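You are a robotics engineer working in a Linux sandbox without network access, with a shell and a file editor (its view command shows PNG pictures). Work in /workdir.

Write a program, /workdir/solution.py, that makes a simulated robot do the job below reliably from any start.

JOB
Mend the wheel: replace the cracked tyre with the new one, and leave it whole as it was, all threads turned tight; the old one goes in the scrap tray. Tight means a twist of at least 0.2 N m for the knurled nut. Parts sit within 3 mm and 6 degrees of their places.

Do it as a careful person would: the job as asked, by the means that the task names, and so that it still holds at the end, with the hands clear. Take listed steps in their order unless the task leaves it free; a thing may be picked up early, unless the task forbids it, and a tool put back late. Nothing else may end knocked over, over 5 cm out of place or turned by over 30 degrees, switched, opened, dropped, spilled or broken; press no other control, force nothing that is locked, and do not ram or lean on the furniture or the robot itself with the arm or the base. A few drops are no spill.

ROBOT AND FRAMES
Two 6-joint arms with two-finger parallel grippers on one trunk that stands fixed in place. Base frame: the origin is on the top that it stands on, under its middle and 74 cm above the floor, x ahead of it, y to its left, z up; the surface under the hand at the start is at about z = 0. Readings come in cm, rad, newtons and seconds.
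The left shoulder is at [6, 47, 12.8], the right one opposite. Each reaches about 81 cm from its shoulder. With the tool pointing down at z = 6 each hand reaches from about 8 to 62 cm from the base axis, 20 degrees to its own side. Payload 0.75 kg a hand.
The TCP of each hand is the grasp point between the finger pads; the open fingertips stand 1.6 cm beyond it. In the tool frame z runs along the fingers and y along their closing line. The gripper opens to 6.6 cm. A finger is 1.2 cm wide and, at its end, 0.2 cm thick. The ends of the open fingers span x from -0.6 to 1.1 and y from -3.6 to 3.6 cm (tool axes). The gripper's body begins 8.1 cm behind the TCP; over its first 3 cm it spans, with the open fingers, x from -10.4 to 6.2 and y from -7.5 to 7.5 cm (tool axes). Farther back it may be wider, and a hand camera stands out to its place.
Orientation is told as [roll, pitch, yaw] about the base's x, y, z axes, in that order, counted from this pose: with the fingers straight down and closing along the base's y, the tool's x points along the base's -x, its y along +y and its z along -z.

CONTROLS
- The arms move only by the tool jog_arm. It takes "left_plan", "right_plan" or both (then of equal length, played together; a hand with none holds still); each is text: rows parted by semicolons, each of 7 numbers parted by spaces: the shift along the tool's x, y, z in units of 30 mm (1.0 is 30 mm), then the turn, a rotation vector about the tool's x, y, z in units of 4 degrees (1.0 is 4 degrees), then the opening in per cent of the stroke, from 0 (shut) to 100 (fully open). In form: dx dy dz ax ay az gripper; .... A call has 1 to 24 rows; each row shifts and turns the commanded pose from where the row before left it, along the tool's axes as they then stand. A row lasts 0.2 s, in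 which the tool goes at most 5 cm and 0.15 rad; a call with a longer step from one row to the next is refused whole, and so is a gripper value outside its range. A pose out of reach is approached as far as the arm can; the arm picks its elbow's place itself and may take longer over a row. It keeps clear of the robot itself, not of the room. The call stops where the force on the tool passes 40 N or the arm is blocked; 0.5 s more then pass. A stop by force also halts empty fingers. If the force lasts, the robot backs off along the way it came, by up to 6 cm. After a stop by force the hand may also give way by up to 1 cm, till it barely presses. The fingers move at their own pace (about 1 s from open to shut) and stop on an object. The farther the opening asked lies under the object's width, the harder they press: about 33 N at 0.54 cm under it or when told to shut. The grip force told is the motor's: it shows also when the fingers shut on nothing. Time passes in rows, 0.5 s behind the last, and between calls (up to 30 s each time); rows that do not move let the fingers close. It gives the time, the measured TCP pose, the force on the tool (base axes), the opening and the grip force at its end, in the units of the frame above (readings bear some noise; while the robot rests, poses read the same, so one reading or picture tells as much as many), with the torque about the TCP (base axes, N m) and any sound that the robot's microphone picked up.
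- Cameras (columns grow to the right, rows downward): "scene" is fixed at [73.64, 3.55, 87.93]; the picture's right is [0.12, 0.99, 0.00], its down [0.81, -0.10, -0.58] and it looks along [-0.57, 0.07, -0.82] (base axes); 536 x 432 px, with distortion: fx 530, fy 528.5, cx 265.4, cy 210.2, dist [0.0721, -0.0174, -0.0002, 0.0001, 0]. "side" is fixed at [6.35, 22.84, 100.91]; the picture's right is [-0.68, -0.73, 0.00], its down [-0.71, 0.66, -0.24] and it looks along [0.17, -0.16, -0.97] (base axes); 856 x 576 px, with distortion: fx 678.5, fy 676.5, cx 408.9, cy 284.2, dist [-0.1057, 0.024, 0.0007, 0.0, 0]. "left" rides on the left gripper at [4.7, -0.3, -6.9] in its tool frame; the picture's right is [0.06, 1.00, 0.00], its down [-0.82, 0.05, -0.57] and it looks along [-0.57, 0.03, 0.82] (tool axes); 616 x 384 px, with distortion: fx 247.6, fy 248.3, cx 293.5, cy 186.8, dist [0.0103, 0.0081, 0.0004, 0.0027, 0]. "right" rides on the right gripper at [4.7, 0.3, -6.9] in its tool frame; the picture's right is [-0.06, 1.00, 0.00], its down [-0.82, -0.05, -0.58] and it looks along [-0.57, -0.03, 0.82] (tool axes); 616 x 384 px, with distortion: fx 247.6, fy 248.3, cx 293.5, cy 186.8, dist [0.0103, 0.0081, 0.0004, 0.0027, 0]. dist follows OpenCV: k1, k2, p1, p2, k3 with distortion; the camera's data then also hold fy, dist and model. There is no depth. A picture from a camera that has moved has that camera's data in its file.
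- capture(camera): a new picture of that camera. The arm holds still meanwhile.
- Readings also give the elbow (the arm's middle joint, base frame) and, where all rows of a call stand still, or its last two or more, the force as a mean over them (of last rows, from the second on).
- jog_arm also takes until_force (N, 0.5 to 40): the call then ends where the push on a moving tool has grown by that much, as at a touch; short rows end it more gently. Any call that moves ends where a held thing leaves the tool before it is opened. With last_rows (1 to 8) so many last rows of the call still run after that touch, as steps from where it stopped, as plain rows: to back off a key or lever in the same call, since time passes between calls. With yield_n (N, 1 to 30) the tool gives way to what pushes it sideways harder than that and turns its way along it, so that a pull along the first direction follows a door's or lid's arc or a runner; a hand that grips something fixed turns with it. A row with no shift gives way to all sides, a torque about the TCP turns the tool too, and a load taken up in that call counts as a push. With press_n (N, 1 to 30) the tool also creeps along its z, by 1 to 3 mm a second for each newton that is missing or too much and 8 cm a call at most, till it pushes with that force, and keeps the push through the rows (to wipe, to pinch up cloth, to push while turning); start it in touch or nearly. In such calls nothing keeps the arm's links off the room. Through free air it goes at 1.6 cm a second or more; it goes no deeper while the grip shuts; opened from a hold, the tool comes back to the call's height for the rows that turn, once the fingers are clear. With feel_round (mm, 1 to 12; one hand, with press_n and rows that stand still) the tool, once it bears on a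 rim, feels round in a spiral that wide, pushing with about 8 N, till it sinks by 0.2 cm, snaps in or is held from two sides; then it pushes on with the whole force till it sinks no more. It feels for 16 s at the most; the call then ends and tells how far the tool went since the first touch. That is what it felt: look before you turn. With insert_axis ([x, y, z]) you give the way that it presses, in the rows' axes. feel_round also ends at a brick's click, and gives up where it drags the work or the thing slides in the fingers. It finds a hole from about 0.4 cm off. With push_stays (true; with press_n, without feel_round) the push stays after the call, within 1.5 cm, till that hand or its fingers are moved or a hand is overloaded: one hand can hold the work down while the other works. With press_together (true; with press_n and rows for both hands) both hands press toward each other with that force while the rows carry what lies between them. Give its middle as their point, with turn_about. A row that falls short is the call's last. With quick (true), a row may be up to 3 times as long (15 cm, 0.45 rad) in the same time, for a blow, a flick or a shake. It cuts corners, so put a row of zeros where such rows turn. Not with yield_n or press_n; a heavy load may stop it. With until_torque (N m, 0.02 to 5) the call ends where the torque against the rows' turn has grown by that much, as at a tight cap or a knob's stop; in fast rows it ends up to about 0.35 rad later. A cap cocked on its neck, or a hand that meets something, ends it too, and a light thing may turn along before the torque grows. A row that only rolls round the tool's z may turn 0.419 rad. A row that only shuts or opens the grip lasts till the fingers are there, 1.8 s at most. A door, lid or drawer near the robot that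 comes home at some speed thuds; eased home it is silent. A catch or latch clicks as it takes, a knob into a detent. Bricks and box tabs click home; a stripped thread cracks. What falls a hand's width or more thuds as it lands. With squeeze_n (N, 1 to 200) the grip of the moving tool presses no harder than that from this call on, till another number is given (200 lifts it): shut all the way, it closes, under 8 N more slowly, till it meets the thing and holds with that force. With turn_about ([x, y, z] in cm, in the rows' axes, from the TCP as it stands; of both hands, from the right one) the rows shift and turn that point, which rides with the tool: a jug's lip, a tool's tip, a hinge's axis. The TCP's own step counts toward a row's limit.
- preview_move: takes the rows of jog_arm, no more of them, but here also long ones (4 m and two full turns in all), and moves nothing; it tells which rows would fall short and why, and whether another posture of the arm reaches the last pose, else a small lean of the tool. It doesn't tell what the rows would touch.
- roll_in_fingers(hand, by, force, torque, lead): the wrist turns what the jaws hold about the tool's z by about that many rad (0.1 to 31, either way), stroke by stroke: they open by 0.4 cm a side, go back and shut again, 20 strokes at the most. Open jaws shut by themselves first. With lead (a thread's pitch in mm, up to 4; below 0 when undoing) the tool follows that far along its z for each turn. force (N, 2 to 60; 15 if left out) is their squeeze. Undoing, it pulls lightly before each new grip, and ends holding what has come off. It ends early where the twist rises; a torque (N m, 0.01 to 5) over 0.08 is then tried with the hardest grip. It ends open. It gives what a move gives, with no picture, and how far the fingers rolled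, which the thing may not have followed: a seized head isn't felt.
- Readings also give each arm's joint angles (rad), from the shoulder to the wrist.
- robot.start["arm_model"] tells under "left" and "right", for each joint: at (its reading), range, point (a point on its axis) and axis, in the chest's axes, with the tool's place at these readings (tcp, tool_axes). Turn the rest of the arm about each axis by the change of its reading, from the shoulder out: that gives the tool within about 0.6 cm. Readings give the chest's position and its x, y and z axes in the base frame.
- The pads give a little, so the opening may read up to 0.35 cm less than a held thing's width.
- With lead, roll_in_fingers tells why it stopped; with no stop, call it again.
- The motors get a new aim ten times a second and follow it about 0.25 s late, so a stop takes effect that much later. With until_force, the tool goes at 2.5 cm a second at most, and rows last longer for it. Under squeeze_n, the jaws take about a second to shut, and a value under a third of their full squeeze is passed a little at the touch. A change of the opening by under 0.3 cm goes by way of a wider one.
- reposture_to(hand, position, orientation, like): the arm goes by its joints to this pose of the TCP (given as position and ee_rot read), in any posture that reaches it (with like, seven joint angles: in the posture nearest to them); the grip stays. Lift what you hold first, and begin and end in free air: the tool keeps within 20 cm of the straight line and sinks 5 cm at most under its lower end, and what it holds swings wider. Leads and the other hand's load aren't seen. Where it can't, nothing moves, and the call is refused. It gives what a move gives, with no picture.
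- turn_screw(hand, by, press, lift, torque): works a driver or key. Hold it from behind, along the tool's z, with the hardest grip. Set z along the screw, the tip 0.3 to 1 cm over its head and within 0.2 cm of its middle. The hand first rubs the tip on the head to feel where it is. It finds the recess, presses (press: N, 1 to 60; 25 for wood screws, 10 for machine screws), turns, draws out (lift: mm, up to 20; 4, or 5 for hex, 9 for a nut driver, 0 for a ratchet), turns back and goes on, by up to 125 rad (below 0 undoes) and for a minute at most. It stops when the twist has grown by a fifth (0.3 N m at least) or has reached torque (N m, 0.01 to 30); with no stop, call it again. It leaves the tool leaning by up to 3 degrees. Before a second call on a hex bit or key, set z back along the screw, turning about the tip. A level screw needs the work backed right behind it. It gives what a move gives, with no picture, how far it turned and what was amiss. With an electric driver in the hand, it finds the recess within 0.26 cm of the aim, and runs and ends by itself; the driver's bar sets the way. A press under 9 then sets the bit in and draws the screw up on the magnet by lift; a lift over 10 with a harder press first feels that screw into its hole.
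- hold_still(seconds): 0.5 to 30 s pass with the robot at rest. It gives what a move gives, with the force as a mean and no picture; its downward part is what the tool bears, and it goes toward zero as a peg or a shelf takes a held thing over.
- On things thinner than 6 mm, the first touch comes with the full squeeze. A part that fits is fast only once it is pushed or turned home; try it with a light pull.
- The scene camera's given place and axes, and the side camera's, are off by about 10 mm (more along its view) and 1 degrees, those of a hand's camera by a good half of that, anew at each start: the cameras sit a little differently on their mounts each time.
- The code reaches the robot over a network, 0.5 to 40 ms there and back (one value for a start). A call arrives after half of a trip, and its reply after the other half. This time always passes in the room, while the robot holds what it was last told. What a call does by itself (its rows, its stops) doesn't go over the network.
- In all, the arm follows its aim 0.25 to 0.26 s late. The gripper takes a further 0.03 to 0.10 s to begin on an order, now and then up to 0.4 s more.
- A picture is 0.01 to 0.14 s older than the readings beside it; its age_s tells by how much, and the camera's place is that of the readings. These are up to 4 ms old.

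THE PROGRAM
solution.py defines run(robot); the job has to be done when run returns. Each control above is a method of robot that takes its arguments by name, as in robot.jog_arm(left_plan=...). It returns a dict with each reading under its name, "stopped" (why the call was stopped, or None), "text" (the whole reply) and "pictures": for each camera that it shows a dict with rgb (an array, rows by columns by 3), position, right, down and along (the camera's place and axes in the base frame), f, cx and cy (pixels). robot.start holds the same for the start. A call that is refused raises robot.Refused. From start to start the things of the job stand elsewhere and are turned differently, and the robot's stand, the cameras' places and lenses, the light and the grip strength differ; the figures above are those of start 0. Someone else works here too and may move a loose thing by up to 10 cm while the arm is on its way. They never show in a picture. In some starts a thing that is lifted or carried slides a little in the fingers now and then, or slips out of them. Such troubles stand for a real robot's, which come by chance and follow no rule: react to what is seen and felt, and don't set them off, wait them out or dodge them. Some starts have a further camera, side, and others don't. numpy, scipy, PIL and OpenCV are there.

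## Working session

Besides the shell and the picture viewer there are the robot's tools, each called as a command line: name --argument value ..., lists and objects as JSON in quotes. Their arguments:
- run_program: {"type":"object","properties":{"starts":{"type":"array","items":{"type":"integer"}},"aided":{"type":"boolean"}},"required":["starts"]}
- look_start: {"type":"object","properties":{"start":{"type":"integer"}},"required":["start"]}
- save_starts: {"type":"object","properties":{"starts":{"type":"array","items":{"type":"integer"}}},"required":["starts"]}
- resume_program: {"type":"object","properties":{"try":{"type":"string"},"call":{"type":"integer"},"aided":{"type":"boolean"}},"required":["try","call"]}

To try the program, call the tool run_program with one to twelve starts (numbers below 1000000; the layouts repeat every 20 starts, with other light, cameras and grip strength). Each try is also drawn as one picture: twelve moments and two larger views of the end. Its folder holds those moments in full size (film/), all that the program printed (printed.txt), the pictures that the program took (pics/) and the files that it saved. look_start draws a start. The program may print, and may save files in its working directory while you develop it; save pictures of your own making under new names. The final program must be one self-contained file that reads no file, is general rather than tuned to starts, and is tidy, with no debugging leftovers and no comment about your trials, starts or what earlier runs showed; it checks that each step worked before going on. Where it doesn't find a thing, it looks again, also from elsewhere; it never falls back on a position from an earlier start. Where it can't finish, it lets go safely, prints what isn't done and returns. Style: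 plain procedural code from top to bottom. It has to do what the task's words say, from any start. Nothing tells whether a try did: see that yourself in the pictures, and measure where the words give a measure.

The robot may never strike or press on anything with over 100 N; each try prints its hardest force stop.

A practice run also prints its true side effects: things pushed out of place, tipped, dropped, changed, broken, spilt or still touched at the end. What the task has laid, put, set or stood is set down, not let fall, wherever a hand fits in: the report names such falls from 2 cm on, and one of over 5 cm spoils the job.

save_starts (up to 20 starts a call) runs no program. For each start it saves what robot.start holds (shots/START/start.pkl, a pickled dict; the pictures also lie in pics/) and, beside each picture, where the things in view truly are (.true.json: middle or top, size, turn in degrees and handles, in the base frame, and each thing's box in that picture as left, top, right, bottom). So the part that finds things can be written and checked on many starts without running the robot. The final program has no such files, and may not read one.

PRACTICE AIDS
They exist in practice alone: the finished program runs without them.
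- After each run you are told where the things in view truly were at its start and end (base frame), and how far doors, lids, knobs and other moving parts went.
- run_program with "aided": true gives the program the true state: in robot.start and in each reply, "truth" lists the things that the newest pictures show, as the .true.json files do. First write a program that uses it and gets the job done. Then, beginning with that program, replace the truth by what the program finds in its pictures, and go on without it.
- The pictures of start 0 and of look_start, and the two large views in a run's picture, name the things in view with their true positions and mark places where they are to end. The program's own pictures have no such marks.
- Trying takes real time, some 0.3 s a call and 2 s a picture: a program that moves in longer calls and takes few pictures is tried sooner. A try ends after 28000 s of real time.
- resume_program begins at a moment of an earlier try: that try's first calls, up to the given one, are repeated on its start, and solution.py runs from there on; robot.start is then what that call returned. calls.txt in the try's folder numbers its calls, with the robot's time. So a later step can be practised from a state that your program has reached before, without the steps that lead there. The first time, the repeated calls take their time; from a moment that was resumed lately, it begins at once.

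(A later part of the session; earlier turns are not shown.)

```bash
cd /workdir && cat src/a_geom.py src/b_pic.py src/c_fingers.py src/d_arm.py
```

```text
from contextlib import suppress
from types import SimpleNamespace

import cv2
import numpy as np
from numpy.linalg import inv, norm
from scipy.spatial.transform import Rotation

UP = np.array([0.0, 0.0, 1.0])
FINGERS_DOWN = np.diag([-1.0, 1.0, -1.0])


# ---------------------------------------------------------------- poses (4 x 4, cm and rad)

def frame(R=np.eye(3), p=(0, 0, 0)):
    T = np.eye(4)
    T[:3, :3], T[:3, 3] = R, p
    return T


def shift(x=0.0, y=0.0, z=0.0):
    return frame(p=(x, y, z))


def turn(rotvec):
    return cv2.Rodrigues(np.array(rotvec, float))[0]


def turn_of(R):
    return Rotation.from_matrix(R).as_rotvec()


def twist(v):
    return frame(turn(v[3:]), v[:3])


def untwist(T):
    return np.r_[T[:3, 3], turn_of(T[:3, :3])]


def apply(T, points):
    return np.asarray(points) @ T[:3, :3].T + T[:3, 3]


def difference(A, B):
    """Shift and turn, in the axes both are given in, that take pose B to pose A."""
    return np.r_[A[:3, 3] - B[:3, 3], turn_of(A[:3, :3] @ B[:3, :3].T)]


def displaced(T, d):
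    return frame(turn(d[3:]) @ T[:3, :3], T[:3, 3] + d[:3])


def flat(p, yaw=0.0):
    return frame(turn(yaw * UP), p)


def hand_pose(p, yaw, lean=0.0):
    """Fingers down, the camera looking toward yaw; a lean turns the camera further down."""
    return frame(turn(yaw * UP) @ turn([0, lean, 0]) @ FINGERS_DOWN, p)


def heading(angle):
    return np.array([np.cos(angle), np.sin(angle), 0.0])


def bearing(v):
    return np.arctan2(v[1], v[0])


def wrapped(angle, period=2 * np.pi):
    return (angle + period / 2) % period - period / 2


def aligning(a, b):
    """The least turn that takes direction a to direction b."""
    return Rotation.align_vectors([b], [a])[0].as_matrix()


def tilt_of(T):
    return np.arccos(np.clip(T[2, 2], -1, 1))


def yaw_of(T):
    return bearing(np.cross(T[:3, 1], UP))


def place_of(T):
    return T[:3, 3] * [1, 1, 0]


def at_height(T, z):
    return shift(z=z - T[2, 3]) @ T


def alike(A, B, distance, angle):
    miss = difference(A, B)
    return bool(norm(miss[:3]) < distance and norm(miss[3:]) < angle)


# ---------------------------------------------------------------- pictures

def camera_pose(pic):
    u, _, vt = np.linalg.svd(np.array([pic["right"], pic["down"], pic["along"]]).T)
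    return frame(u @ vt, pic["position"])


def project(pic, points):
    """Pixels of points that are given in the camera's frame."""
    k1, k2, p1, p2, k3 = pic.get("dist", np.zeros(5))
    z = np.maximum(points[..., 2], 1e-2)
    x, y = points[..., 0] / z, points[..., 1] / z
    r2 = np.minimum(x * x + y * y, 3.0)
    s = 1 + r2 * (k1 + r2 * (k2 + r2 * k3))
    u = x * s + 2 * p1 * x * y + p2 * (r2 + 2 * np.minimum(x * x, 3.0))
    v = y * s + p1 * (r2 + 2 * np.minimum(y * y, 3.0)) + 2 * p2 * x * y
    return np.stack([pic["f"] * u + pic["cx"], pic.get("fy", pic["f"]) * v + pic["cy"]], -1)


def sample(image, uv):
    shape = uv.shape[:-1]
    uv = np.clip(uv, -1e4, 1e4).astype("f4").reshape(shape[0], -1, 2)
    values = cv2.remap(image, uv, None, cv2.INTER_LINEAR, borderMode=cv2.BORDER_REPLICATE)
    return values.reshape(shape + image.shape[2:])


def in_picture(pic, uv, margin=2):
    rows, columns = pic["rgb"].shape[:2]
    u, v = uv[..., 0], uv[..., 1]
    return (u > margin) & (u < columns - 1 - margin) & (v > margin) & (v < rows - 1 - margin)


def layers(pic):
    """The picture as single values in which the parts' edges stand out."""
    if "layers" not in pic:
        r, g, b = cv2.split(cv2.GaussianBlur(pic["rgb"].astype("f4"), (0, 0), 0.6))
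        light = (r + g + b) / 3
        pic["layers"] = {"light": light, "dark": -light, "red": r - g, "not red": g - r,
                         "blue": b - r, "not blue": r - b,
                         "dull": np.minimum(np.minimum(r, g), b) - np.maximum(np.maximum(r, g), b)}
    return pic["layers"]


def find_edges(image, uv, normal, reach):
    """How far along each normal the image falls most steeply, and by how much."""
    steps = np.arange(-reach - 1.5, reach + 1.51, 0.5)
    values = sample(image, uv[:, None] + normal[:, None] * steps[None, :, None])
    fall, steps = values[:, :-4] - values[:, 4:], steps[2:-2]
    peak = (fall[:, 1:-1] >= fall[:, :-2]) & (fall[:, 1:-1] > fall[:, 2:])
    score = np.where(peak, fall[:, 1:-1], 0) * np.exp(-0.5 * (steps[1:-1] / (1.2 * reach)) ** 2)
    i, k = np.arange(len(uv)), np.argmax(score, 1) + 1
    a, b, c = fall[i, k - 1], fall[i, k], fall[i, k + 1]
    fine = np.clip(0.5 * (a - c) / np.minimum(a - 2 * b + c, -1e-6), -1, 1)
    return steps[k] + 0.5 * fine, np.where(peak[i, k - 1], b, 0)


def edge(layer, least, points, along, outward):
    """A piece of outline: the layer falls by at least `least` across it, going outward."""
    return SimpleNamespace(layer=layer, least=least, points=points,
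                           along=np.broadcast_to(along, points.shape),
                           outward=np.broadcast_to(outward, points.shape))


def circle(centre, radius, count):
    angles = (np.arange(count) + 0.5) * 2 * np.pi / count
    outward = np.c_[np.cos(angles), np.sin(angles), np.zeros(count)]
    return np.asarray(centre, float) + radius * outward, outward


def rim(layer, least, centre, radius, count, eye=None, facing=None):
    """A level circle; with `facing`, only the part whose wall faces the eye, or faces away."""
    points, outward = circle(centre, radius, count)
    if facing is not None:
        keep = (np.sum((eye - points) * outward, 1) > 0) == facing
        points, outward = points[keep], outward[keep]
    return edge(layer, least, points, np.cross(UP, outward), outward)


def sight_misses(eye, points, cylinder):
    """Whether the lines from the eye through the points pass by an upright (radius, low, high) cylinder."""
    radius, low, high = cylinder
    rays = points - eye
    ends = np.sort([(z - eye[2]) / (rays[:, 2] + 1e-9) for z in (low, high)], 0)
    nearest = np.clip(-rays[:, :2] @ eye[:2] / (np.sum(rays[:, :2] ** 2, 1) + 1e-9), *ends)
    return norm(eye[:2] + nearest[:, None] * rays[:, :2], axis=1) > radius


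def silhouette(layer, least, eye, cylinders):
    """The outer outline of a stack of cylinders."""
    pieces = []
    for radius, low, high in cylinders:
        for z, sense in ((low, -1), (high, 1)):
            points, outward = circle(z * UP, radius, 48)
            pieces.append((points, np.cross(UP, outward), outward + sense * UP))
        if norm(eye[:2]) > 2 * radius:
            heights = np.arange(low + 0.2, high - 0.1, 0.15)
            for side in (1, -1):
                outward = heading(bearing(eye) + side * np.arccos(radius / norm(eye[:2])))
                pieces.append(np.broadcast_arrays(radius * outward + np.outer(heights, UP), UP, outward))
    points, along, outward = (np.concatenate(part) for part in zip(*pieces))
    keep = np.all([sight_misses(eye, points + 0.02 * outward, cylinder) for cylinder in cylinders], 0)
    return edge(layer, least, points[keep], along[keep], outward[keep])


def match_edges(pic, T, edges, reach):
    """Model points, their edge normals, the edge pixels found, and how many were looked for."""
    found, sought = [(np.zeros((0, 3)), np.zeros((0, 2)), np.zeros((0, 2)))], 0
    for e in edges:
        if len(e.points) == 0:
            continue
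        uv = project(pic, apply(T, e.points))
        along = project(pic, apply(T, e.points + 0.01 * e.along)) - uv
        normal = np.c_[along[:, 1], -along[:, 0]] / (norm(along, axis=1)[:, None] + 1e-12)
        outward = project(pic, apply(T, e.points + 0.01 * e.outward)) - uv
        normal *= np.sign(np.sum(outward * normal, 1))[:, None]
        offset, fall = find_edges(layers(pic)[e.layer], uv, normal, reach)
        pixel = uv + normal * offset[:, None]
        seen, good = in_picture(pic, uv), in_picture(pic, pixel) & (fall > e.least)
        if "hidden" in pic:
            seen &= sample(pic["hidden"], uv) == 0
            good &= sample(pic["hidden"], pixel) == 0
        good &= seen
        sought += seen.sum()
        found.append((e.points[good], normal[good], pixel[good]))
    return [np.concatenate(part) for part in zip(*found)] + [sought]


def fit_pose(views, outline, guess, spread, reaches):
    """Pose of a thing whose outline(eye, pic) lies on the edges in all (picture, camera pose) views.

    `spread` tells how far it may be shifted and turned from the guess.
    """
    T, axes = guess, np.kron(np.eye(2), guess[:3, :3])
    prior = axes.T @ np.diag(1 / np.asarray(spread, float) ** 2) @ axes
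    for reach in reaches:
        matches = []
        for pic, camera in views:
            seen = inv(camera) @ T
            matches.append(match_edges(pic, seen, outline(inv(seen)[:3, 3], pic), reach))
        scale = max(0.35, reach / 5)
        for _ in range(4):
            info, pull, misses = np.zeros((6, 6)), np.zeros(6), []
            for (pic, camera), (points, normal, pixel, _) in zip(views, matches):
                seen = inv(camera) @ T
                uv = project(pic, apply(seen, points))
                slope = np.stack([np.sum((project(pic, apply(seen, points + 1e-4 * axis)) - uv) * normal, 1)
                                  for axis in np.eye(3)], 1) * 1e4
                J = np.c_[slope, np.cross(points, slope)]
                miss = np.sum((uv - pixel) * normal, 1)
                weight = 1 / (1 + (miss / scale) ** 2) ** 2 / (2.5 * scale) ** 2
                info += J.T @ (J * weight[:, None])
                pull += J.T @ (weight * miss)
                misses.append(miss)
            T = T @ twist(-np.linalg.solve(info + prior, pull + prior @ untwist(inv(guess) @ T)))
    hits = int(np.sum(np.abs(np.concatenate(misses)) < 0.9))
    sought = sum(m[3] for m in matches)
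    return SimpleNamespace(pose=T, hits=hits, share=hits / max(sought, 1), info=info)


def best_fit(pic, outline, guesses, spread, reaches):
    fits = [fit_pose([(pic, pic["pose"])], outline, guess, spread, reaches) for guess in guesses]
    return max(fits, key=lambda fit: fit.hits * fit.share)


def hide(pic, points, grow=2):
    """Marks as hidden what lies behind the hull of these points of the camera's frame."""
    mask = pic.setdefault("hidden", np.zeros(pic["rgb"].shape[:2], "u1"))
    hull = cv2.convexHull(np.clip(project(pic, points), -3000, 3000).round().astype("i4"))
    cv2.fillConvexPoly(mask, hull, 255)
    cv2.polylines(mask, [hull], True, 255, 2 * grow + 1)


# ---------------------------------------------------------------- the fingers as the hand's camera sees them

# Straight edges of the finger on the tool's +y side, y counted from its pad: start, direction.
NEAR_EDGE = np.array([[0.838, 0.173, 1.6], [0.199, 0.439, -1.0]])
TIP_EDGE = np.array([[0.0, 0.009, 1.6], [1.0, -0.062, -0.069]])
FAR_EDGE = np.array([[-0.146, -0.006, 1.6], [-0.363, 0.100, -1.0]])


def finger_line(line, distances, gap, side):
    return (line[0] + np.outer(distances, line[1]) + [0, gap / 2, 0]) * [1, side, 1]


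def finger_outline(eye, pic):
    edges = []
    for side in (1, -1):
        for line, distances, outward in ((NEAR_EDGE, np.linspace(0.15, 3.3, 30), [1, 0, 0]),
                                         (TIP_EDGE, np.linspace(-0.05, 0.4, 6), [0, -side, 0]),
                                         (FAR_EDGE, np.linspace(0.15, 5.5, 30), [0, -side, 0])):
            points = finger_line(line, distances, pic["gap"], side)
            edges.append(edge("dark", 8, points, line[1] * [1, side, 1], outward))
    return edges


def hide_fingers(pic, mount):
    for side in (1, -1):
        near = finger_line(NEAR_EDGE, [0, 3.0], pic["gap"], side)
        far = finger_line(FAR_EDGE, [0, 7.0], pic["gap"], side)
        tip = finger_line(NEAR_EDGE, [0], pic["gap"] - 0.35, side)
        root = np.vstack([near[1:], far[1:]])
        hide(pic, apply(inv(mount), np.vstack([near, far, tip])))
        hide(pic, apply(inv(mount), np.vstack([root, root + [0, 9 * side, 0]])))


def fit_mount(pics, given):
    """Where the camera truly sits on the hand, from the fingers' edges at several openings."""
    views = [(pic, given) for pic in pics]
    spread = [1, 1, 1, 0.02, 0.02, 0.02]
    guesses = [frame(p=given[:3, :3] @ [x, y, z]) for z in (0, -1.2, 1.2)
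               for x, y in ((0, 0), (0.7, 0), (-0.7, 0), (0, 0.7), (0, -0.7))]
    best = None
    for guess in guesses:
        fit = fit_pose(views, finger_outline, guess, spread, (20, 12, 6, 3, 2, 2))
        if best is None or fit.hits > best.hits:
            best = fit
        if best.share > 0.85:
            break
    return inv(best.pose) @ given, best.share


# ---------------------------------------------------------------- the arms: where the hand truly is

JOINTS = [0, 1, 3, 4, 5, 6]
# How far the real arm may differ from its model: six joint offsets, the shift of its foot,
# the lengths of upper arm and forearm, and the sag of shoulder and elbow.
ERROR_SPREAD = np.r_[np.radians([1.5, 1.5, 2.0, 3.5, 2.5, 2.5]), 2.0, 2.0, 0.25, 0.15, 0.15, 0.005, 0.005]


def make_arm(start, name):
    model, chest = start["arm_model"][name], np.array(start["chest position"])
    axes = np.array(model["axis"])[JOINTS]
    u, _, vt = np.linalg.svd(np.array(model["tool_axes"]).T)
    points = np.array(model["point"])[JOINTS] + chest
    arm = SimpleNamespace(
        name=name, side=np.sign(points[0, 1]), at=np.array(model["at"])[JOINTS], points=points,
        axes=axes / norm(axes, axis=1)[:, None], tool=frame(u @ vt, np.array(model["tcp"]) + chest),
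        limits=np.array(model["range"])[JOINTS], shoulder=points[1], errors=np.zeros(len(ERROR_SPREAD)),
        sightings=[], residue=np.zeros(6), lag=np.zeros(6), opening=6.6, mount=None)
    take_reading(arm, start)
    arm.aim = arm.q
    return arm


def forward(arm, q):
    """Tool pose, Jacobian and joint places that the model gives for these joint angles."""
    T, axes, points = np.eye(4), [], []
    for axis, point, angle in zip(arm.axes, arm.points, q - arm.at):
        axes.append(T[:3, :3] @ axis)
        points.append(apply(T, point))
        R = turn(axis * angle)
        T = T @ frame(R, point - R @ point)
    T, axes, points = T @ arm.tool, np.array(axes), np.array(points)
    return T, np.vstack([np.cross(axes, T[:3, 3] - points).T, axes.T]), points


def real_forward(arm, q, errors):
    T, J, points = forward(arm, q + errors[:6])
    upper, fore = points[2] - points[1], points[4] - points[2]
    sag = errors[11] * J[:, 1] * norm((upper + fore)[:2]) / 50 + errors[12] * J[:, 2] * norm(fore[:2]) / 30
    stretch = errors[9] * upper / norm(upper) + errors[10] * fore / norm(fore)
    return displaced(T, sag + np.r_[errors[6:9] + stretch, 0, 0, 0]), J


def solve_joints(model, T, q):
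    """Joint angles near q at which model(q) gives the pose T, or None."""
    for _ in range(60):
        reached, J = model(q)[:2]
        miss = difference(T, reached)
        if norm(miss[:3]) < 1e-3 and norm(miss[3:]) < 1e-4:
            return q
        step = np.linalg.solve(J + 1e-9 * np.eye(6), miss)
        q = q + step * min(1.0, 0.3 / np.abs(step).max())
    return None


def take_reading(arm, reply):
    R = Rotation.from_euler("xyz", reply[arm.name + "_ee_rot"]).as_matrix() @ FINGERS_DOWN
    arm.read = frame(R, reply[arm.name + "_position"])
    q = np.array(reply[arm.name + "_joint angles"])[JOINTS]
    finer = solve_joints(lambda q: forward(arm, q), arm.read, q)
    arm.q = finer if finer is not None and np.abs(finer - q).max() < 0.01 else q
    arm.gap = reply[arm.name + "_finger_gap"]
    arm.grip_force = reply[arm.name + "_finger_force"]
    arm.force = np.array(reply[arm.name + "_ft_force"])


def true_pose(arm, q=None):
    return displaced(real_forward(arm, arm.q if q is None else q, arm.errors)[0], arm.residue)


def joints_for(arm, T, q=None):
    aim = displaced(T, -arm.residue)
    return solve_joints(lambda q: real_forward(arm, q, arm.errors), aim, arm.q if q is None else q)


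def learn(arm, T, spread):
    """Takes in that the hand was seen at pose T, and fits the arm's errors to all such sightings."""
    arm.sightings = arm.sightings[:8] + arm.sightings[8:][-16:] + [(arm.q, T, np.asarray(spread))]

    def misses(errors):
        return np.concatenate([difference(real_forward(arm, q, errors)[0], seen) / s
                               for q, seen, s in arm.sightings] + [errors / ERROR_SPREAD])

    for _ in range(2 if len(arm.sightings) < 4 else 1):
        now = misses(arm.errors)
        J = np.array([(misses(arm.errors + 1e-3 * step) - now) * 1e3 for step in np.diag(ERROR_SPREAD)]).T
        arm.errors = arm.errors - np.linalg.lstsq(J, now, rcond=None)[0] * ERROR_SPREAD
    arm.residue = difference(T, real_forward(arm, arm.q, arm.errors)[0])
```

```bash
cd /workdir && cat src/e_move.py src/f_parts.py
```

```text
# ---------------------------------------------------------------- moving

class Stuck(Exception):
    """The job cannot be carried on."""


class Astray(Exception):
    """The part has come to lie somewhere else than it should, and has to be taken again."""


def call(job, control, **arguments):
    reply = getattr(job.robot, control)(**arguments)
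    for arm in job.arms.values():
        take_reading(arm, reply)
    job.reply = reply
    DEBUG(job, control, arguments)
    return reply


def row(way, rotvec, opening):
    return np.r_[np.asarray(way) / 3, np.degrees(rotvec) / 4, np.clip(opening / 6.6 * 100, 0, 100)]


def rows_between(A, B, opening, step=3.0):
    rotvec = turn_of(A[:3, :3].T @ B[:3, :3])
    way = B[:3, 3] - A[:3, 3]
    count = int(max(1, np.ceil(norm(way) / step), np.ceil(norm(rotvec) / 0.135)))
    return [row((A[:3, :3] @ turn(rotvec * i / count)).T @ way / count, rotvec / count, opening)
            for i in range(count)]


def play(job, arm, rows, **options):
    for first in range(0, len(rows), 24):
        plan = "; ".join(" ".join(f"{v:.5f}" for v in values) for values in rows[first:first + 24])
        reply = call(job, "jog_arm", **{arm.name + "_plan": plan}, **options)
        if reply["stopped"]:
            break
    return reply


def still_rows(arm, count=1):
    return [row(np.zeros(3), np.zeros(3), arm.opening)] * count


def friction(arm):
    """How far each joint trails its command while it moves; the shoulder's share grows with the reach."""
    return 1e-3 * np.array([1.5, 0.25 * norm((arm.read[:3, 3] - arm.shoulder)[:2]), 5.5, 2.0, 2.0, 1.5])


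def move(job, arm, T, step=3.0, touching=False, **options):
    """One straight move of the hand to the true pose T, with the joints' friction taken up beforehand.

    In free air what the hand falls short is made good by the next move. While touching it is not:
    the soft arm then presses in step with how far its aim lies beyond what it touches.
    """
    before, goal = arm.q, joints_for(arm, within_reach(arm, T))
    if goal is None:
        raise Stuck(f"the {arm.name} hand cannot reach {T[:3, 3].round()}")
    (A, first), (B, last) = forward(arm, arm.aim)[:2], forward(arm, goal)[:2]
    way, trail = difference(B, A), friction(arm)
    rates = [np.linalg.solve(J, way) for J in (first, last)]
    leads = [np.where(np.abs(rate) > 0.002, np.sign(rate) * trail - arm.lag, 0) for rate in rates]
    ahead, end = forward(arm, arm.aim + leads[0])[0], forward(arm, goal + leads[1])[0]
    rows = rows_between(A, ahead, arm.opening) + rows_between(ahead, end, arm.opening, step)
    reply = play(job, arm, rows + still_rows(arm, 2 if norm(way) > 1.5 else 1), **options)
    if reply["stopped"]:
        arm.aim, arm.lag = arm.q, np.zeros(6)
    elif touching:
        arm.aim, arm.lag = goal, arm.lag + leads[1]
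    else:
        moved = (np.abs(arm.q - before) > 0.004) & (np.abs(rates[1]) > 0.004)
        left = np.clip(arm.lag + leads[1] + goal - arm.q, -trail, trail)
        arm.aim, arm.lag = arm.q, np.where(moved, np.sign(rates[1]) * trail, left)
    if any(part.held is not None and part.arm is arm and arm.gap < part.kind.width - 0.6 for part in job.parts):
        raise Astray
    return reply


def settle(job, arm, T, within=0.08, tries=8):
    for _ in range(tries):
        miss = difference(T, true_pose(arm))
        if norm(miss[:2]) < within and abs(miss[2]) < 2 * within and norm(miss[3:]) < 0.012:
            break
        move(job, arm, T)


def set_fingers(job, arm, opening, **options):
    arm.opening = opening
    return play(job, arm, still_rows(arm), **options)


def open_fingers(job, arm, opening):
    set_fingers(job, arm, opening)
    arm.aim = arm.q


def wrist_roll(arm):
    """How far the wrist is turned anticlockwise from its middle."""
    return np.sign(arm.axes[5, 2]) * arm.q[5]


def wind(job, arm, roll, rate=0.41, **options):
    """Sets the fingers, then turns the wrist alone to this roll. Tells how far it turned."""
    before = wrist_roll(arm)
    count = int(np.ceil(abs(roll - before) / rate))
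    rows = [row(np.zeros(3), (before - roll) / max(count, 1) * UP, arm.opening)] * count
    play(job, arm, still_rows(arm) + rows, **options)
    arm.aim = np.r_[arm.aim[:5], arm.q[5]]
    return wrist_roll(arm) - before


def picture(job, arm):
    pic = job.robot.capture(camera=arm.name)["pictures"][arm.name]
    pic["gap"] = arm.gap
    if arm.mount is not None:
        hide_fingers(pic, arm.mount)
        pic["pose"] = true_pose(arm) @ arm.mount
    DEBUG(job, "picture", dict(arm=arm, pic=pic))
    return pic


# ---------------------------------------------------------------- the parts, each in its own axes from the middle of its foot

NUT_HEIGHT, NUT_RADIUS, NUT_BORE, PITCH = 2.69, 1.322, 0.424, 0.125
COLLAR_HEIGHT, COLLAR_RADIUS, KNURL_MIDDLE = 1.6, 0.8, 2.15
PLATE_RADIUS, PLATE_THICKNESS, HOLE_RADIUS, STUD_RADIUS = 6.6, 0.5, 0.5, 0.38
TYRE_RADIUS, TYRE_HEIGHT, RING_RADIUS = 7.6, 3.0, 6.4
TRAY_HALF, TRAY_HEIGHT, TRAY_FLOOR = 9.5, 3.0, 0.4
STUDS = [4.0 * heading(angle) for angle in np.radians([0, 120, 240])]
TYRE_SEAT, PLATE_SEAT, NUT_SEAT, THREAD_TOP, STUD_TOP = 5.8, 8.8, 9.3, 10.0, 10.6


def foot_height(tilt):
    """How far the middle of a tilted nut's foot is above its lowest point."""
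    corners = ((COLLAR_RADIUS, 0), (NUT_RADIUS, COLLAR_HEIGHT), (NUT_RADIUS, NUT_HEIGHT))
    return max(radius * abs(np.sin(tilt)) - z * np.cos(tilt) for radius, z in corners)


def nut_outline(eye, pic):
    shape = [(COLLAR_RADIUS, 0, COLLAR_HEIGHT), (NUT_RADIUS, COLLAR_HEIGHT, NUT_HEIGHT)]
    ends = [z for z, shown in ((NUT_HEIGHT, eye[2] > NUT_HEIGHT + 3), (0, eye[2] < -3)) if shown]
    return [silhouette("dull", 3, eye, shape)] + [rim("dark", 2, z * UP, NUT_BORE, 24) for z in ends]


def stud_outline(eye, pic):
    """The far half of a stud's end, and its two flanks, against the plate."""
    top = STUD_TOP - NUT_SEAT
    flanks = [heading(bearing(eye) + side * np.pi / 2) for side in (1, -1)]
    return [rim("not red", 10, top * UP, 0.335, 40, eye, False)] + \
        [edge("not red", 10, STUD_RADIUS * out + np.outer(np.linspace(0.6, 1.1, 5), UP), UP, out) for out in flanks]


def plate_outline(eye, pic):
    top = PLATE_THICKNESS * UP
    holes = [rim("not red", 15, stud + top, HOLE_RADIUS, 20) for stud in STUDS]
    return [rim("red", 15, top, PLATE_RADIUS, 160, eye, False)] + holes


def new_tyre_outline(eye, pic):
    return [rim("not blue", 15, TYRE_HEIGHT * UP, RING_RADIUS, 160),
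            rim("blue", 15, 2.5 * UP, TYRE_RADIUS, 120, eye, False)]


def old_tyre_outline(eye, pic):
    return [rim("light", 15, TYRE_HEIGHT * UP, RING_RADIUS, 160)]


def tray_outline(eye, pic):
    edges = []
    for angle in np.arange(4) * np.pi / 2:
        out, along = heading(angle), heading(angle + np.pi / 2)
        z = TRAY_HEIGHT if eye @ out < TRAY_HALF else 0
        points = TRAY_HALF * out + z * UP + np.outer(np.linspace(-8, 8, 40), along)
        edges.append(edge("red", 10, points, along, out))
    return edges


def wheel_outline(nuts):
    """The outline of the wheel with its plate on, and with nuts screwed home on these studs."""
    def outline(eye, pic):
        edges = [rim("red", 15, NUT_SEAT * UP, PLATE_RADIUS, 160, eye, False)]
        for k in nuts:
            top = STUDS[k] + (NUT_SEAT + NUT_HEIGHT) * UP
            edges += [rim("dark", 5, top, NUT_BORE, 24), rim("dull", 5, top, NUT_RADIUS, 48, eye, False)]
        return edges
    return outline
```

```bash
cd /workdir && cat src/g_find.py src/h_travel.py src/i_room.py
```

```text
# ---------------------------------------------------------------- finding things

def colours(pic):
    """Which pixels have the colour of the plate, the tray, the new tyre or the table, and which none."""
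    if "colours" not in pic:
        r, g, b = cv2.split(np.log(cv2.GaussianBlur(pic["rgb"].astype("f4"), (0, 0), 0.8) + 8))
        u, v = r - g, b - g
        masks = {"red": (u > 0.3) & (v > -0.55 * u), "orange": (u > 0.25) & (v <= -0.55 * u),
                 "blue": (v - u > 0.35) & (v > 0.1), "table": (u < -0.04) & (v < -0.02) & (u + v < -0.2)}
        masks["grey"] = ~np.any(list(masks.values()), 0)
        masks["rubber"] = masks["grey"] & (g < np.median(g[masks["table"]]))
        masks["table"] &= g > np.log(45)
        pic["colours"] = {name: mask.astype("f4") for name, mask in masks.items()}
    return pic["colours"]


def colour_at(pic, colour, points):
    """Whether the picture has the colour at these points, and whether it shows them at all."""
    local = apply(inv(pic["pose"]), points)
    uv = project(pic, local)
    shown = in_picture(pic, uv) & (local[..., 2] > 0.5 * norm(local, axis=-1))
    if "hidden" in pic:
        shown &= sample(pic["hidden"], uv) == 0
    return sample(colours(pic)[colour], uv) * shown, shown.astype("f4")


def grid(centre, half, cell):
    steps = np.arange(-round(half / cell), round(half / cell) + 1) * cell
    return np.stack(np.meshgrid(steps, steps, [0.0], indexing="ij"), -1)[:, :, 0] + centre


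def find_discs(pic, colour, z, has, has_not, centre, within, cell=0.25):
    """Scores and middles, best first, of level patterns of rings that have a colour and rings that have not."""
    size = max(outer for _, outer in has + has_not)
    points = grid([centre[0], centre[1], z], within + size, cell)
    there, shown = colour_at(pic, colour, points)
    radius = norm(grid(np.zeros(3), size, cell), axis=-1)
    score = 0
    for sign, rings in ((1, has), (-1, has_not)):
        kernel = sum((radius >= inner) & (radius <= outer) for inner, outer in rings).astype("f4")
        hits, seen = (cv2.filter2D(image.astype("f4"), -1, kernel / kernel.sum()) for image in (there, shown))
        score = score + sign * hits / (seen + 0.1)
    score[norm(points[..., :2] - np.asarray(centre)[:2], axis=-1) > within] = -1
    found = []
    while len(found) < 6 and score.max() > 0.25:
        best = np.unravel_index(np.argmax(score), score.shape)
        found.append((float(score[best]), points[best] * [1, 1, 0]))
        score[norm(points - points[best], axis=-1) < has[-1][1]] = -1
    return found


def find_plates(pic, z, centre, within):
    return find_discs(pic, "red", z + PLATE_THICKNESS, [(5.2, 6.5), (0, 2.5)], [(6.9, 8.5)], centre, within)


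def find_new_tyres(pic, z, centre, within):
    return find_discs(pic, "blue", z + 2.8, [(6.5, 7.5)], [(2.5, 6.1), (9.0, 10.0)], centre, within)


def find_old_tyres(pic, z, centre, within):
    return find_discs(pic, "rubber", z + 2.8, [(6.6, 7.5)], [(5.8, 6.3), (9.0, 10.0)], centre, within)


def find_trays(pic, centre, within):
    return find_discs(pic, "orange", 2.0, [(7.0, 9.5)], [(11.0, 14.0)], centre, within)


def find_nuts(pic, z, centre, within):
    return find_discs(pic, "grey", z + KNURL_MIDDLE, [(0, 1.2)], [(1.9, 2.7)], centre, within, 0.12)


def stud_bearing(pic, centre, z):
    """The bearing, up to a third of a turn, at which three patches break the red of the plate."""
    angles = np.radians(np.arange(0, 120, 2.0))
    spots = np.array([[circle(centre + z * UP + 4 * heading(a + third), 0.3, 6)[0]
                       for third in np.radians([0, 120, 240])] for a in angles])
    red, shown = colour_at(pic, "red", spots)
    breaks = (shown - red).sum((1, 2)) / (shown.sum((1, 2)) + 1)
    peaks = np.where(breaks > 0.7 * breaks.max(), breaks, 0)
    return np.angle(np.sum(peaks * np.exp(3j * angles))) / 3


def columns(tops, radius):
    return np.c_[np.reshape(tops, (-1, 3)), np.full(np.size(tops) // 3, radius)]


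# What is needed to find and handle each kind of part. `skin` are points on it that have its colour, `body` is
# its bulk as the tops and radii of columns, and `grip` is the place of the TCP: ahead, aside and above its foot.
NUT = SimpleNamespace(
    radius=NUT_RADIUS, outline=nut_outline, find=find_nuts, colour="grey", skin=circle(KNURL_MIDDLE * UP, 0.8, 8)[0],
    body=columns(NUT_HEIGHT * UP, NUT_RADIUS), grip=np.array([0, 0, 2.6]), width=2.62, opening=4.4)
PLATE = SimpleNamespace(
    radius=PLATE_RADIUS, outline=plate_outline, find=find_plates, colour="red", skin=circle(0.5 * UP, 5.7, 24)[0],
    body=np.array([[0, 0, PLATE_THICKNESS, PLATE_RADIUS], [0, 0, 2.1, 1.0]]), grip=np.array([0, 0, 2.3]),
    width=1.92, opening=4.0)
NEW_TYRE = SimpleNamespace(
    radius=TYRE_RADIUS, outline=new_tyre_outline, find=find_new_tyres, colour="blue", skin=circle(2.8 * UP, 7, 24)[0],
    body=columns(circle(TYRE_HEIGHT * UP, 6.75, 36)[0], 0.9), grip=np.array([0.37, 6.6, 2.0]), width=1.88, opening=3.8)
OLD_TYRE = SimpleNamespace(**{**vars(NEW_TYRE), "outline": old_tyre_outline, "find": find_old_tyres, "colour": "grey"})


# ---------------------------------------------------------------- getting from place to place

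WRIST, LONGEST_REACH, SHORTEST_REACH = 20.0, 60.3, 20.0
TRAVEL_HEIGHT, MAST_RADIUS, MAST_CLEARANCE = 16.0, 4.5, 15.0


def foot_of(arm):
    return (arm.shoulder + arm.errors[6:9]) * [1, 1, 0]


def outward(arm, p):
    return bearing(np.asarray(p) - foot_of(arm))


def roll_of(arm, T):
    return wrapped(yaw_of(T) - outward(arm, T[:3, 3]))


def wrist_place(arm, T):
    return apply(T, -WRIST * UP) - foot_of(arm) - arm.shoulder[2] * UP


def reach_to_spare(arm, T):
    """By how much the wrist stays within reach, and so far out that the elbow does not swing backward."""
    wrist = wrist_place(arm, T)
    return min(LONGEST_REACH - norm(wrist), norm(wrist[:2]) - SHORTEST_REACH)


def within_reach(arm, T):
    """The pose, leaned outward if the wrist would otherwise be too far from the shoulder."""
    axis = np.cross(heading(outward(arm, T[:3, 3])), UP)
    for lean in np.arange(0, 0.6, 0.01):
        leaned = frame(turn(lean * axis) @ T[:3, :3], T[:3, 3])
        if norm(wrist_place(arm, leaned)) < LONGEST_REACH:
            return leaned
    return T


def bend_to_spare(arm, T):
    """Above zero while the wrist is bent down from the forearm, and not as far as its stop."""
    wrist = wrist_place(arm, T)
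    pitch = np.arccos(min(norm(wrist) / LONGEST_REACH, 1)) - np.arcsin(wrist[2] / norm(wrist))
    along, _, across = (turn(bearing(wrist) * UP) @ turn([0, pitch, 0])).T @ T[:3, 2]
    return min(along + 0.5, -across - 0.2)


def rise(job, arm, z, **options):
    goal = at_height(true_pose(arm), z)
    for _ in range(3):
        if true_pose(arm)[2, 3] > z - 0.5 or move(job, arm, goal, **options)["stopped"]:
            break
    return true_pose(arm)[2, 3] > z - 1.0


def way_across(arm, A, B):
    """Poses from A to B that go round the arm's own foot and the mast, and keep the wrist from winding up."""
    a, b = A[:3, 3], B[:3, 3]
    corners = [(0.0, a), (1.0, b)]
    for centre, radius in ((foot_of(arm), SHORTEST_REACH + 4), (np.zeros(3), MAST_CLEARANCE)):
        share = (centre - a)[:2] @ (b - a)[:2] / (norm((b - a)[:2]) ** 2 + 1e-6)
        nearest = a + share * (b - a)
        away = (nearest - centre) * [1, 1, 0]
        if 0.1 < share < 0.9 and norm(away) < radius - 1:
            corners.append((share, nearest + away * (radius / norm(away) - 1)))
    corners.sort(key=lambda corner: corner[0])
    shares, points = [corner[0] for corner in corners], np.array([corner[1] for corner in corners])
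    rolls = roll_of(arm, A), roll_of(arm, B)
    steps = np.linspace(0, 1, 2 + int(abs(rolls[1] - rolls[0]) / 1.5))
    way = []
    for share in np.union1d(shares, steps)[1:-1]:
        p = np.array([np.interp(share, shares, points[:, k]) for k in range(3)])
        way.append(hand_pose(p, outward(arm, p) + np.interp(share, [0, 1], rolls)))
    return way + [B]


def travel(job, arm, T, height=TRAVEL_HEIGHT):
    """Up, across and down to T. False if something stopped the hand."""
    if not rise(job, arm, height):
        return False
    way = way_across(arm, true_pose(arm), at_height(T, max(height, T[2, 3])))
    return not any(move(job, arm, pose, 3.5)["stopped"] for pose in way + [T] * int(T[2, 3] < height - 0.1))


def rest(job, arm, inward=0.35):
    yaw = -inward * arm.side
    return travel(job, arm, hand_pose(foot_of(arm) + 28 * heading(yaw) + 24 * UP, yaw))


def use(job, arm):
    """Sends the other arm out of the way."""
    if job.working not in (None, arm):
        rest(job, job.working)
    job.working = arm
    return arm


# ---------------------------------------------------------------- room on the table

MAP_CENTRE, MAP_HALF = np.array([20.0, 0.0, 0.0]), 70
CELLS = grid(MAP_CENTRE, MAP_HALF, 1.0)
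# Corners of the gripper's body, and of one open finger counted from its pad, in the tool's axes.
BODY = np.array([[x, y, -8.1] for x, half in ((-10.4, 4), (-3, 7.5), (3, 7.5), (6.2, 4)) for y in (-half, 0, half)])
FINGER = np.array([[x, 0.2 + 0.44 * h, 1.6 - h] for h in (0, 1.5, 3, 5, 7) for x in (-0.2 - 0.3 * h, 0.9 + 0.2 * h)])
# The bulk of what stands fixed, like that of the parts.
STAND = np.vstack([[0, 0, 1, 9], [0, 0, TYRE_SEAT, 7], columns([[8, 0, 5], [10, 0, 5]], 1.3),
                   columns([stud * share + PLATE_SEAT * UP for stud in STUDS for share in (0.3, 0.6, 1, 1.3)], 0.8),
                   columns(STUDS + STUD_TOP * UP, STUD_RADIUS)])
TRAY_RIM = columns(np.vstack([e.points for e in tray_outline(np.zeros(3), None)])[::3], 0.7)
MAST, ARM_FOOT = np.array([[0, 0, 10, MAST_RADIUS], [0, 0, 100, 2.5]]), np.array([[0, 0, 20, 8]])


def map_table(job, pics):
    """For each cell, how far it is to anything but bare table, and to anything that may be tall."""
    table = np.any([colour_at(pic, "table", CELLS)[0] > 0.5 for pic in pics], 0)
    table = cv2.medianBlur(table.astype("u1"), 3)
    low = table.copy()
    for pose, radius in ((job.wheel, 17), (job.tray, 17), (job.new_tyre.pose, 12)):
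        low |= norm(CELLS - place_of(pose), axis=-1) < radius
    low &= norm(CELLS, axis=-1) > MAST_RADIUS
    job.free, job.headroom = (cv2.distanceTransform(mask, cv2.DIST_L2, 5) - 0.5 for mask in (table, low))


def on_map(distances, points):
    cells = np.atleast_2d(points)[..., 1::-1] - MAP_CENTRE[1::-1] + MAP_HALF
    return sample(distances, cells).reshape(np.shape(points)[:-1])


def on_table(part):
    return part.held is None and bool(part.pose[2, 3] < 2)


def room_for_hand(job, part, T):
    """The least distance between the open hand, at this pose, and what stands round the part."""
    things = [(job.wheel, STAND), (job.tray, TRAY_RIM), (np.eye(4), MAST)]
    things += [(flat(foot_of(arm)), ARM_FOOT) for arm in job.arms.values()]
    things += [(other.pose, other.kind.body) for other in job.parts if other is not part]
    tops = np.vstack([apply(pose, body[:, :3]) + body[:, 3:] * np.sin(tilt_of(pose)) * UP for pose, body in things])
    radii = np.concatenate([body[:, 3] for _, body in things])
    finger = FINGER + [0, part.kind.opening / 2, 0]
    points = apply(T, np.vstack([BODY, finger, finger * [1, -1, 1]]))
    gaps = np.maximum(norm(points[:, None, :2] - tops[:, :2], axis=-1) - radii, points[:, 2:] - tops[:, 2])
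    return min(gaps.min(), apply(T, BODY)[:, 2].min() - 1.5)


def grip_pose(part, centre, yaw, side=1):
    return hand_pose(centre + turn(yaw * UP) @ (part.kind.grip * [1, side, 1]), yaw)


def ease(job, arm, part, T):
    """How easily the hand works at this pose; below zero it does not fit or reach."""
    poses = T, at_height(T, TRAVEL_HEIGHT)
    reach, bend = (min(spare(arm, pose) for pose in poses) for spare in (reach_to_spare, bend_to_spare))
    roll = abs(roll_of(arm, T)) + 0.7 * (np.pi - tilt_of(T))
    if min(reach + 2, bend, 2.8 - roll) < 0:
        return min(reach + 2, bend, 2.8 - roll)
    room = room_for_hand(job, part, T)
    if room < -0.2:
        return room
    return 5 + min(reach, 5) + 3 * min(room, 2) + min(on_map(job.headroom, apply(T, BODY)).min(), 3) - roll


def spot_scores(job, arm, part):
    """How good each cell is for laying a part down: on bare table, and with room and reach all round it."""
    wheel, radius = place_of(job.wheel), part.kind.radius
    out, off = norm(CELLS - foot_of(arm), axis=-1), norm(CELLS - wheel, axis=-1)
    gap = np.minimum(job.free, np.abs(apply(inv(job.tray), CELLS)).max(-1) - TRAY_HALF)
    for other in job.parts:
        for p in other.spots + [place_of(other.pose)] * on_table(other):
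            gap = np.minimum(gap, norm(CELLS - p, axis=-1) - other.kind.radius)
    way = np.min([on_map(job.headroom, CELLS + (wheel - CELLS) * share) for share in np.linspace(0, 0.7, 12)], 0)
    spare = np.min([out - SHORTEST_REACH, 56 - out, job.headroom - 7, off - 10, 3 * (way - max(radius, 4))], 0)
    score = np.minimum(spare, 11) + 0.8 * np.minimum(gap - radius, 6) - 0.07 * off
    return np.where((gap - radius > 2) & (spare > 1), score, -np.inf)


def choose_spot(job, part, arms):
    """Gives the part the arm that is to lay it down, and a new place for it. False if there is none."""
    options = []
    for arm in arms:
        spare = reach_to_spare(arm, hand_pose(place_of(part.home) + TRAVEL_HEIGHT * UP, 0))
        scores = spot_scores(job, arm, part) + min(spare, 5)
        if spare > -2 and np.isfinite(scores.max()):
            options.append((scores.max(), arm, CELLS[np.unravel_index(np.argmax(scores), scores.shape)]))
    if options:
        _, part.arm, spot = max(options, key=lambda option: option[0])
        part.spots.append(spot)
    return bool(options)
```

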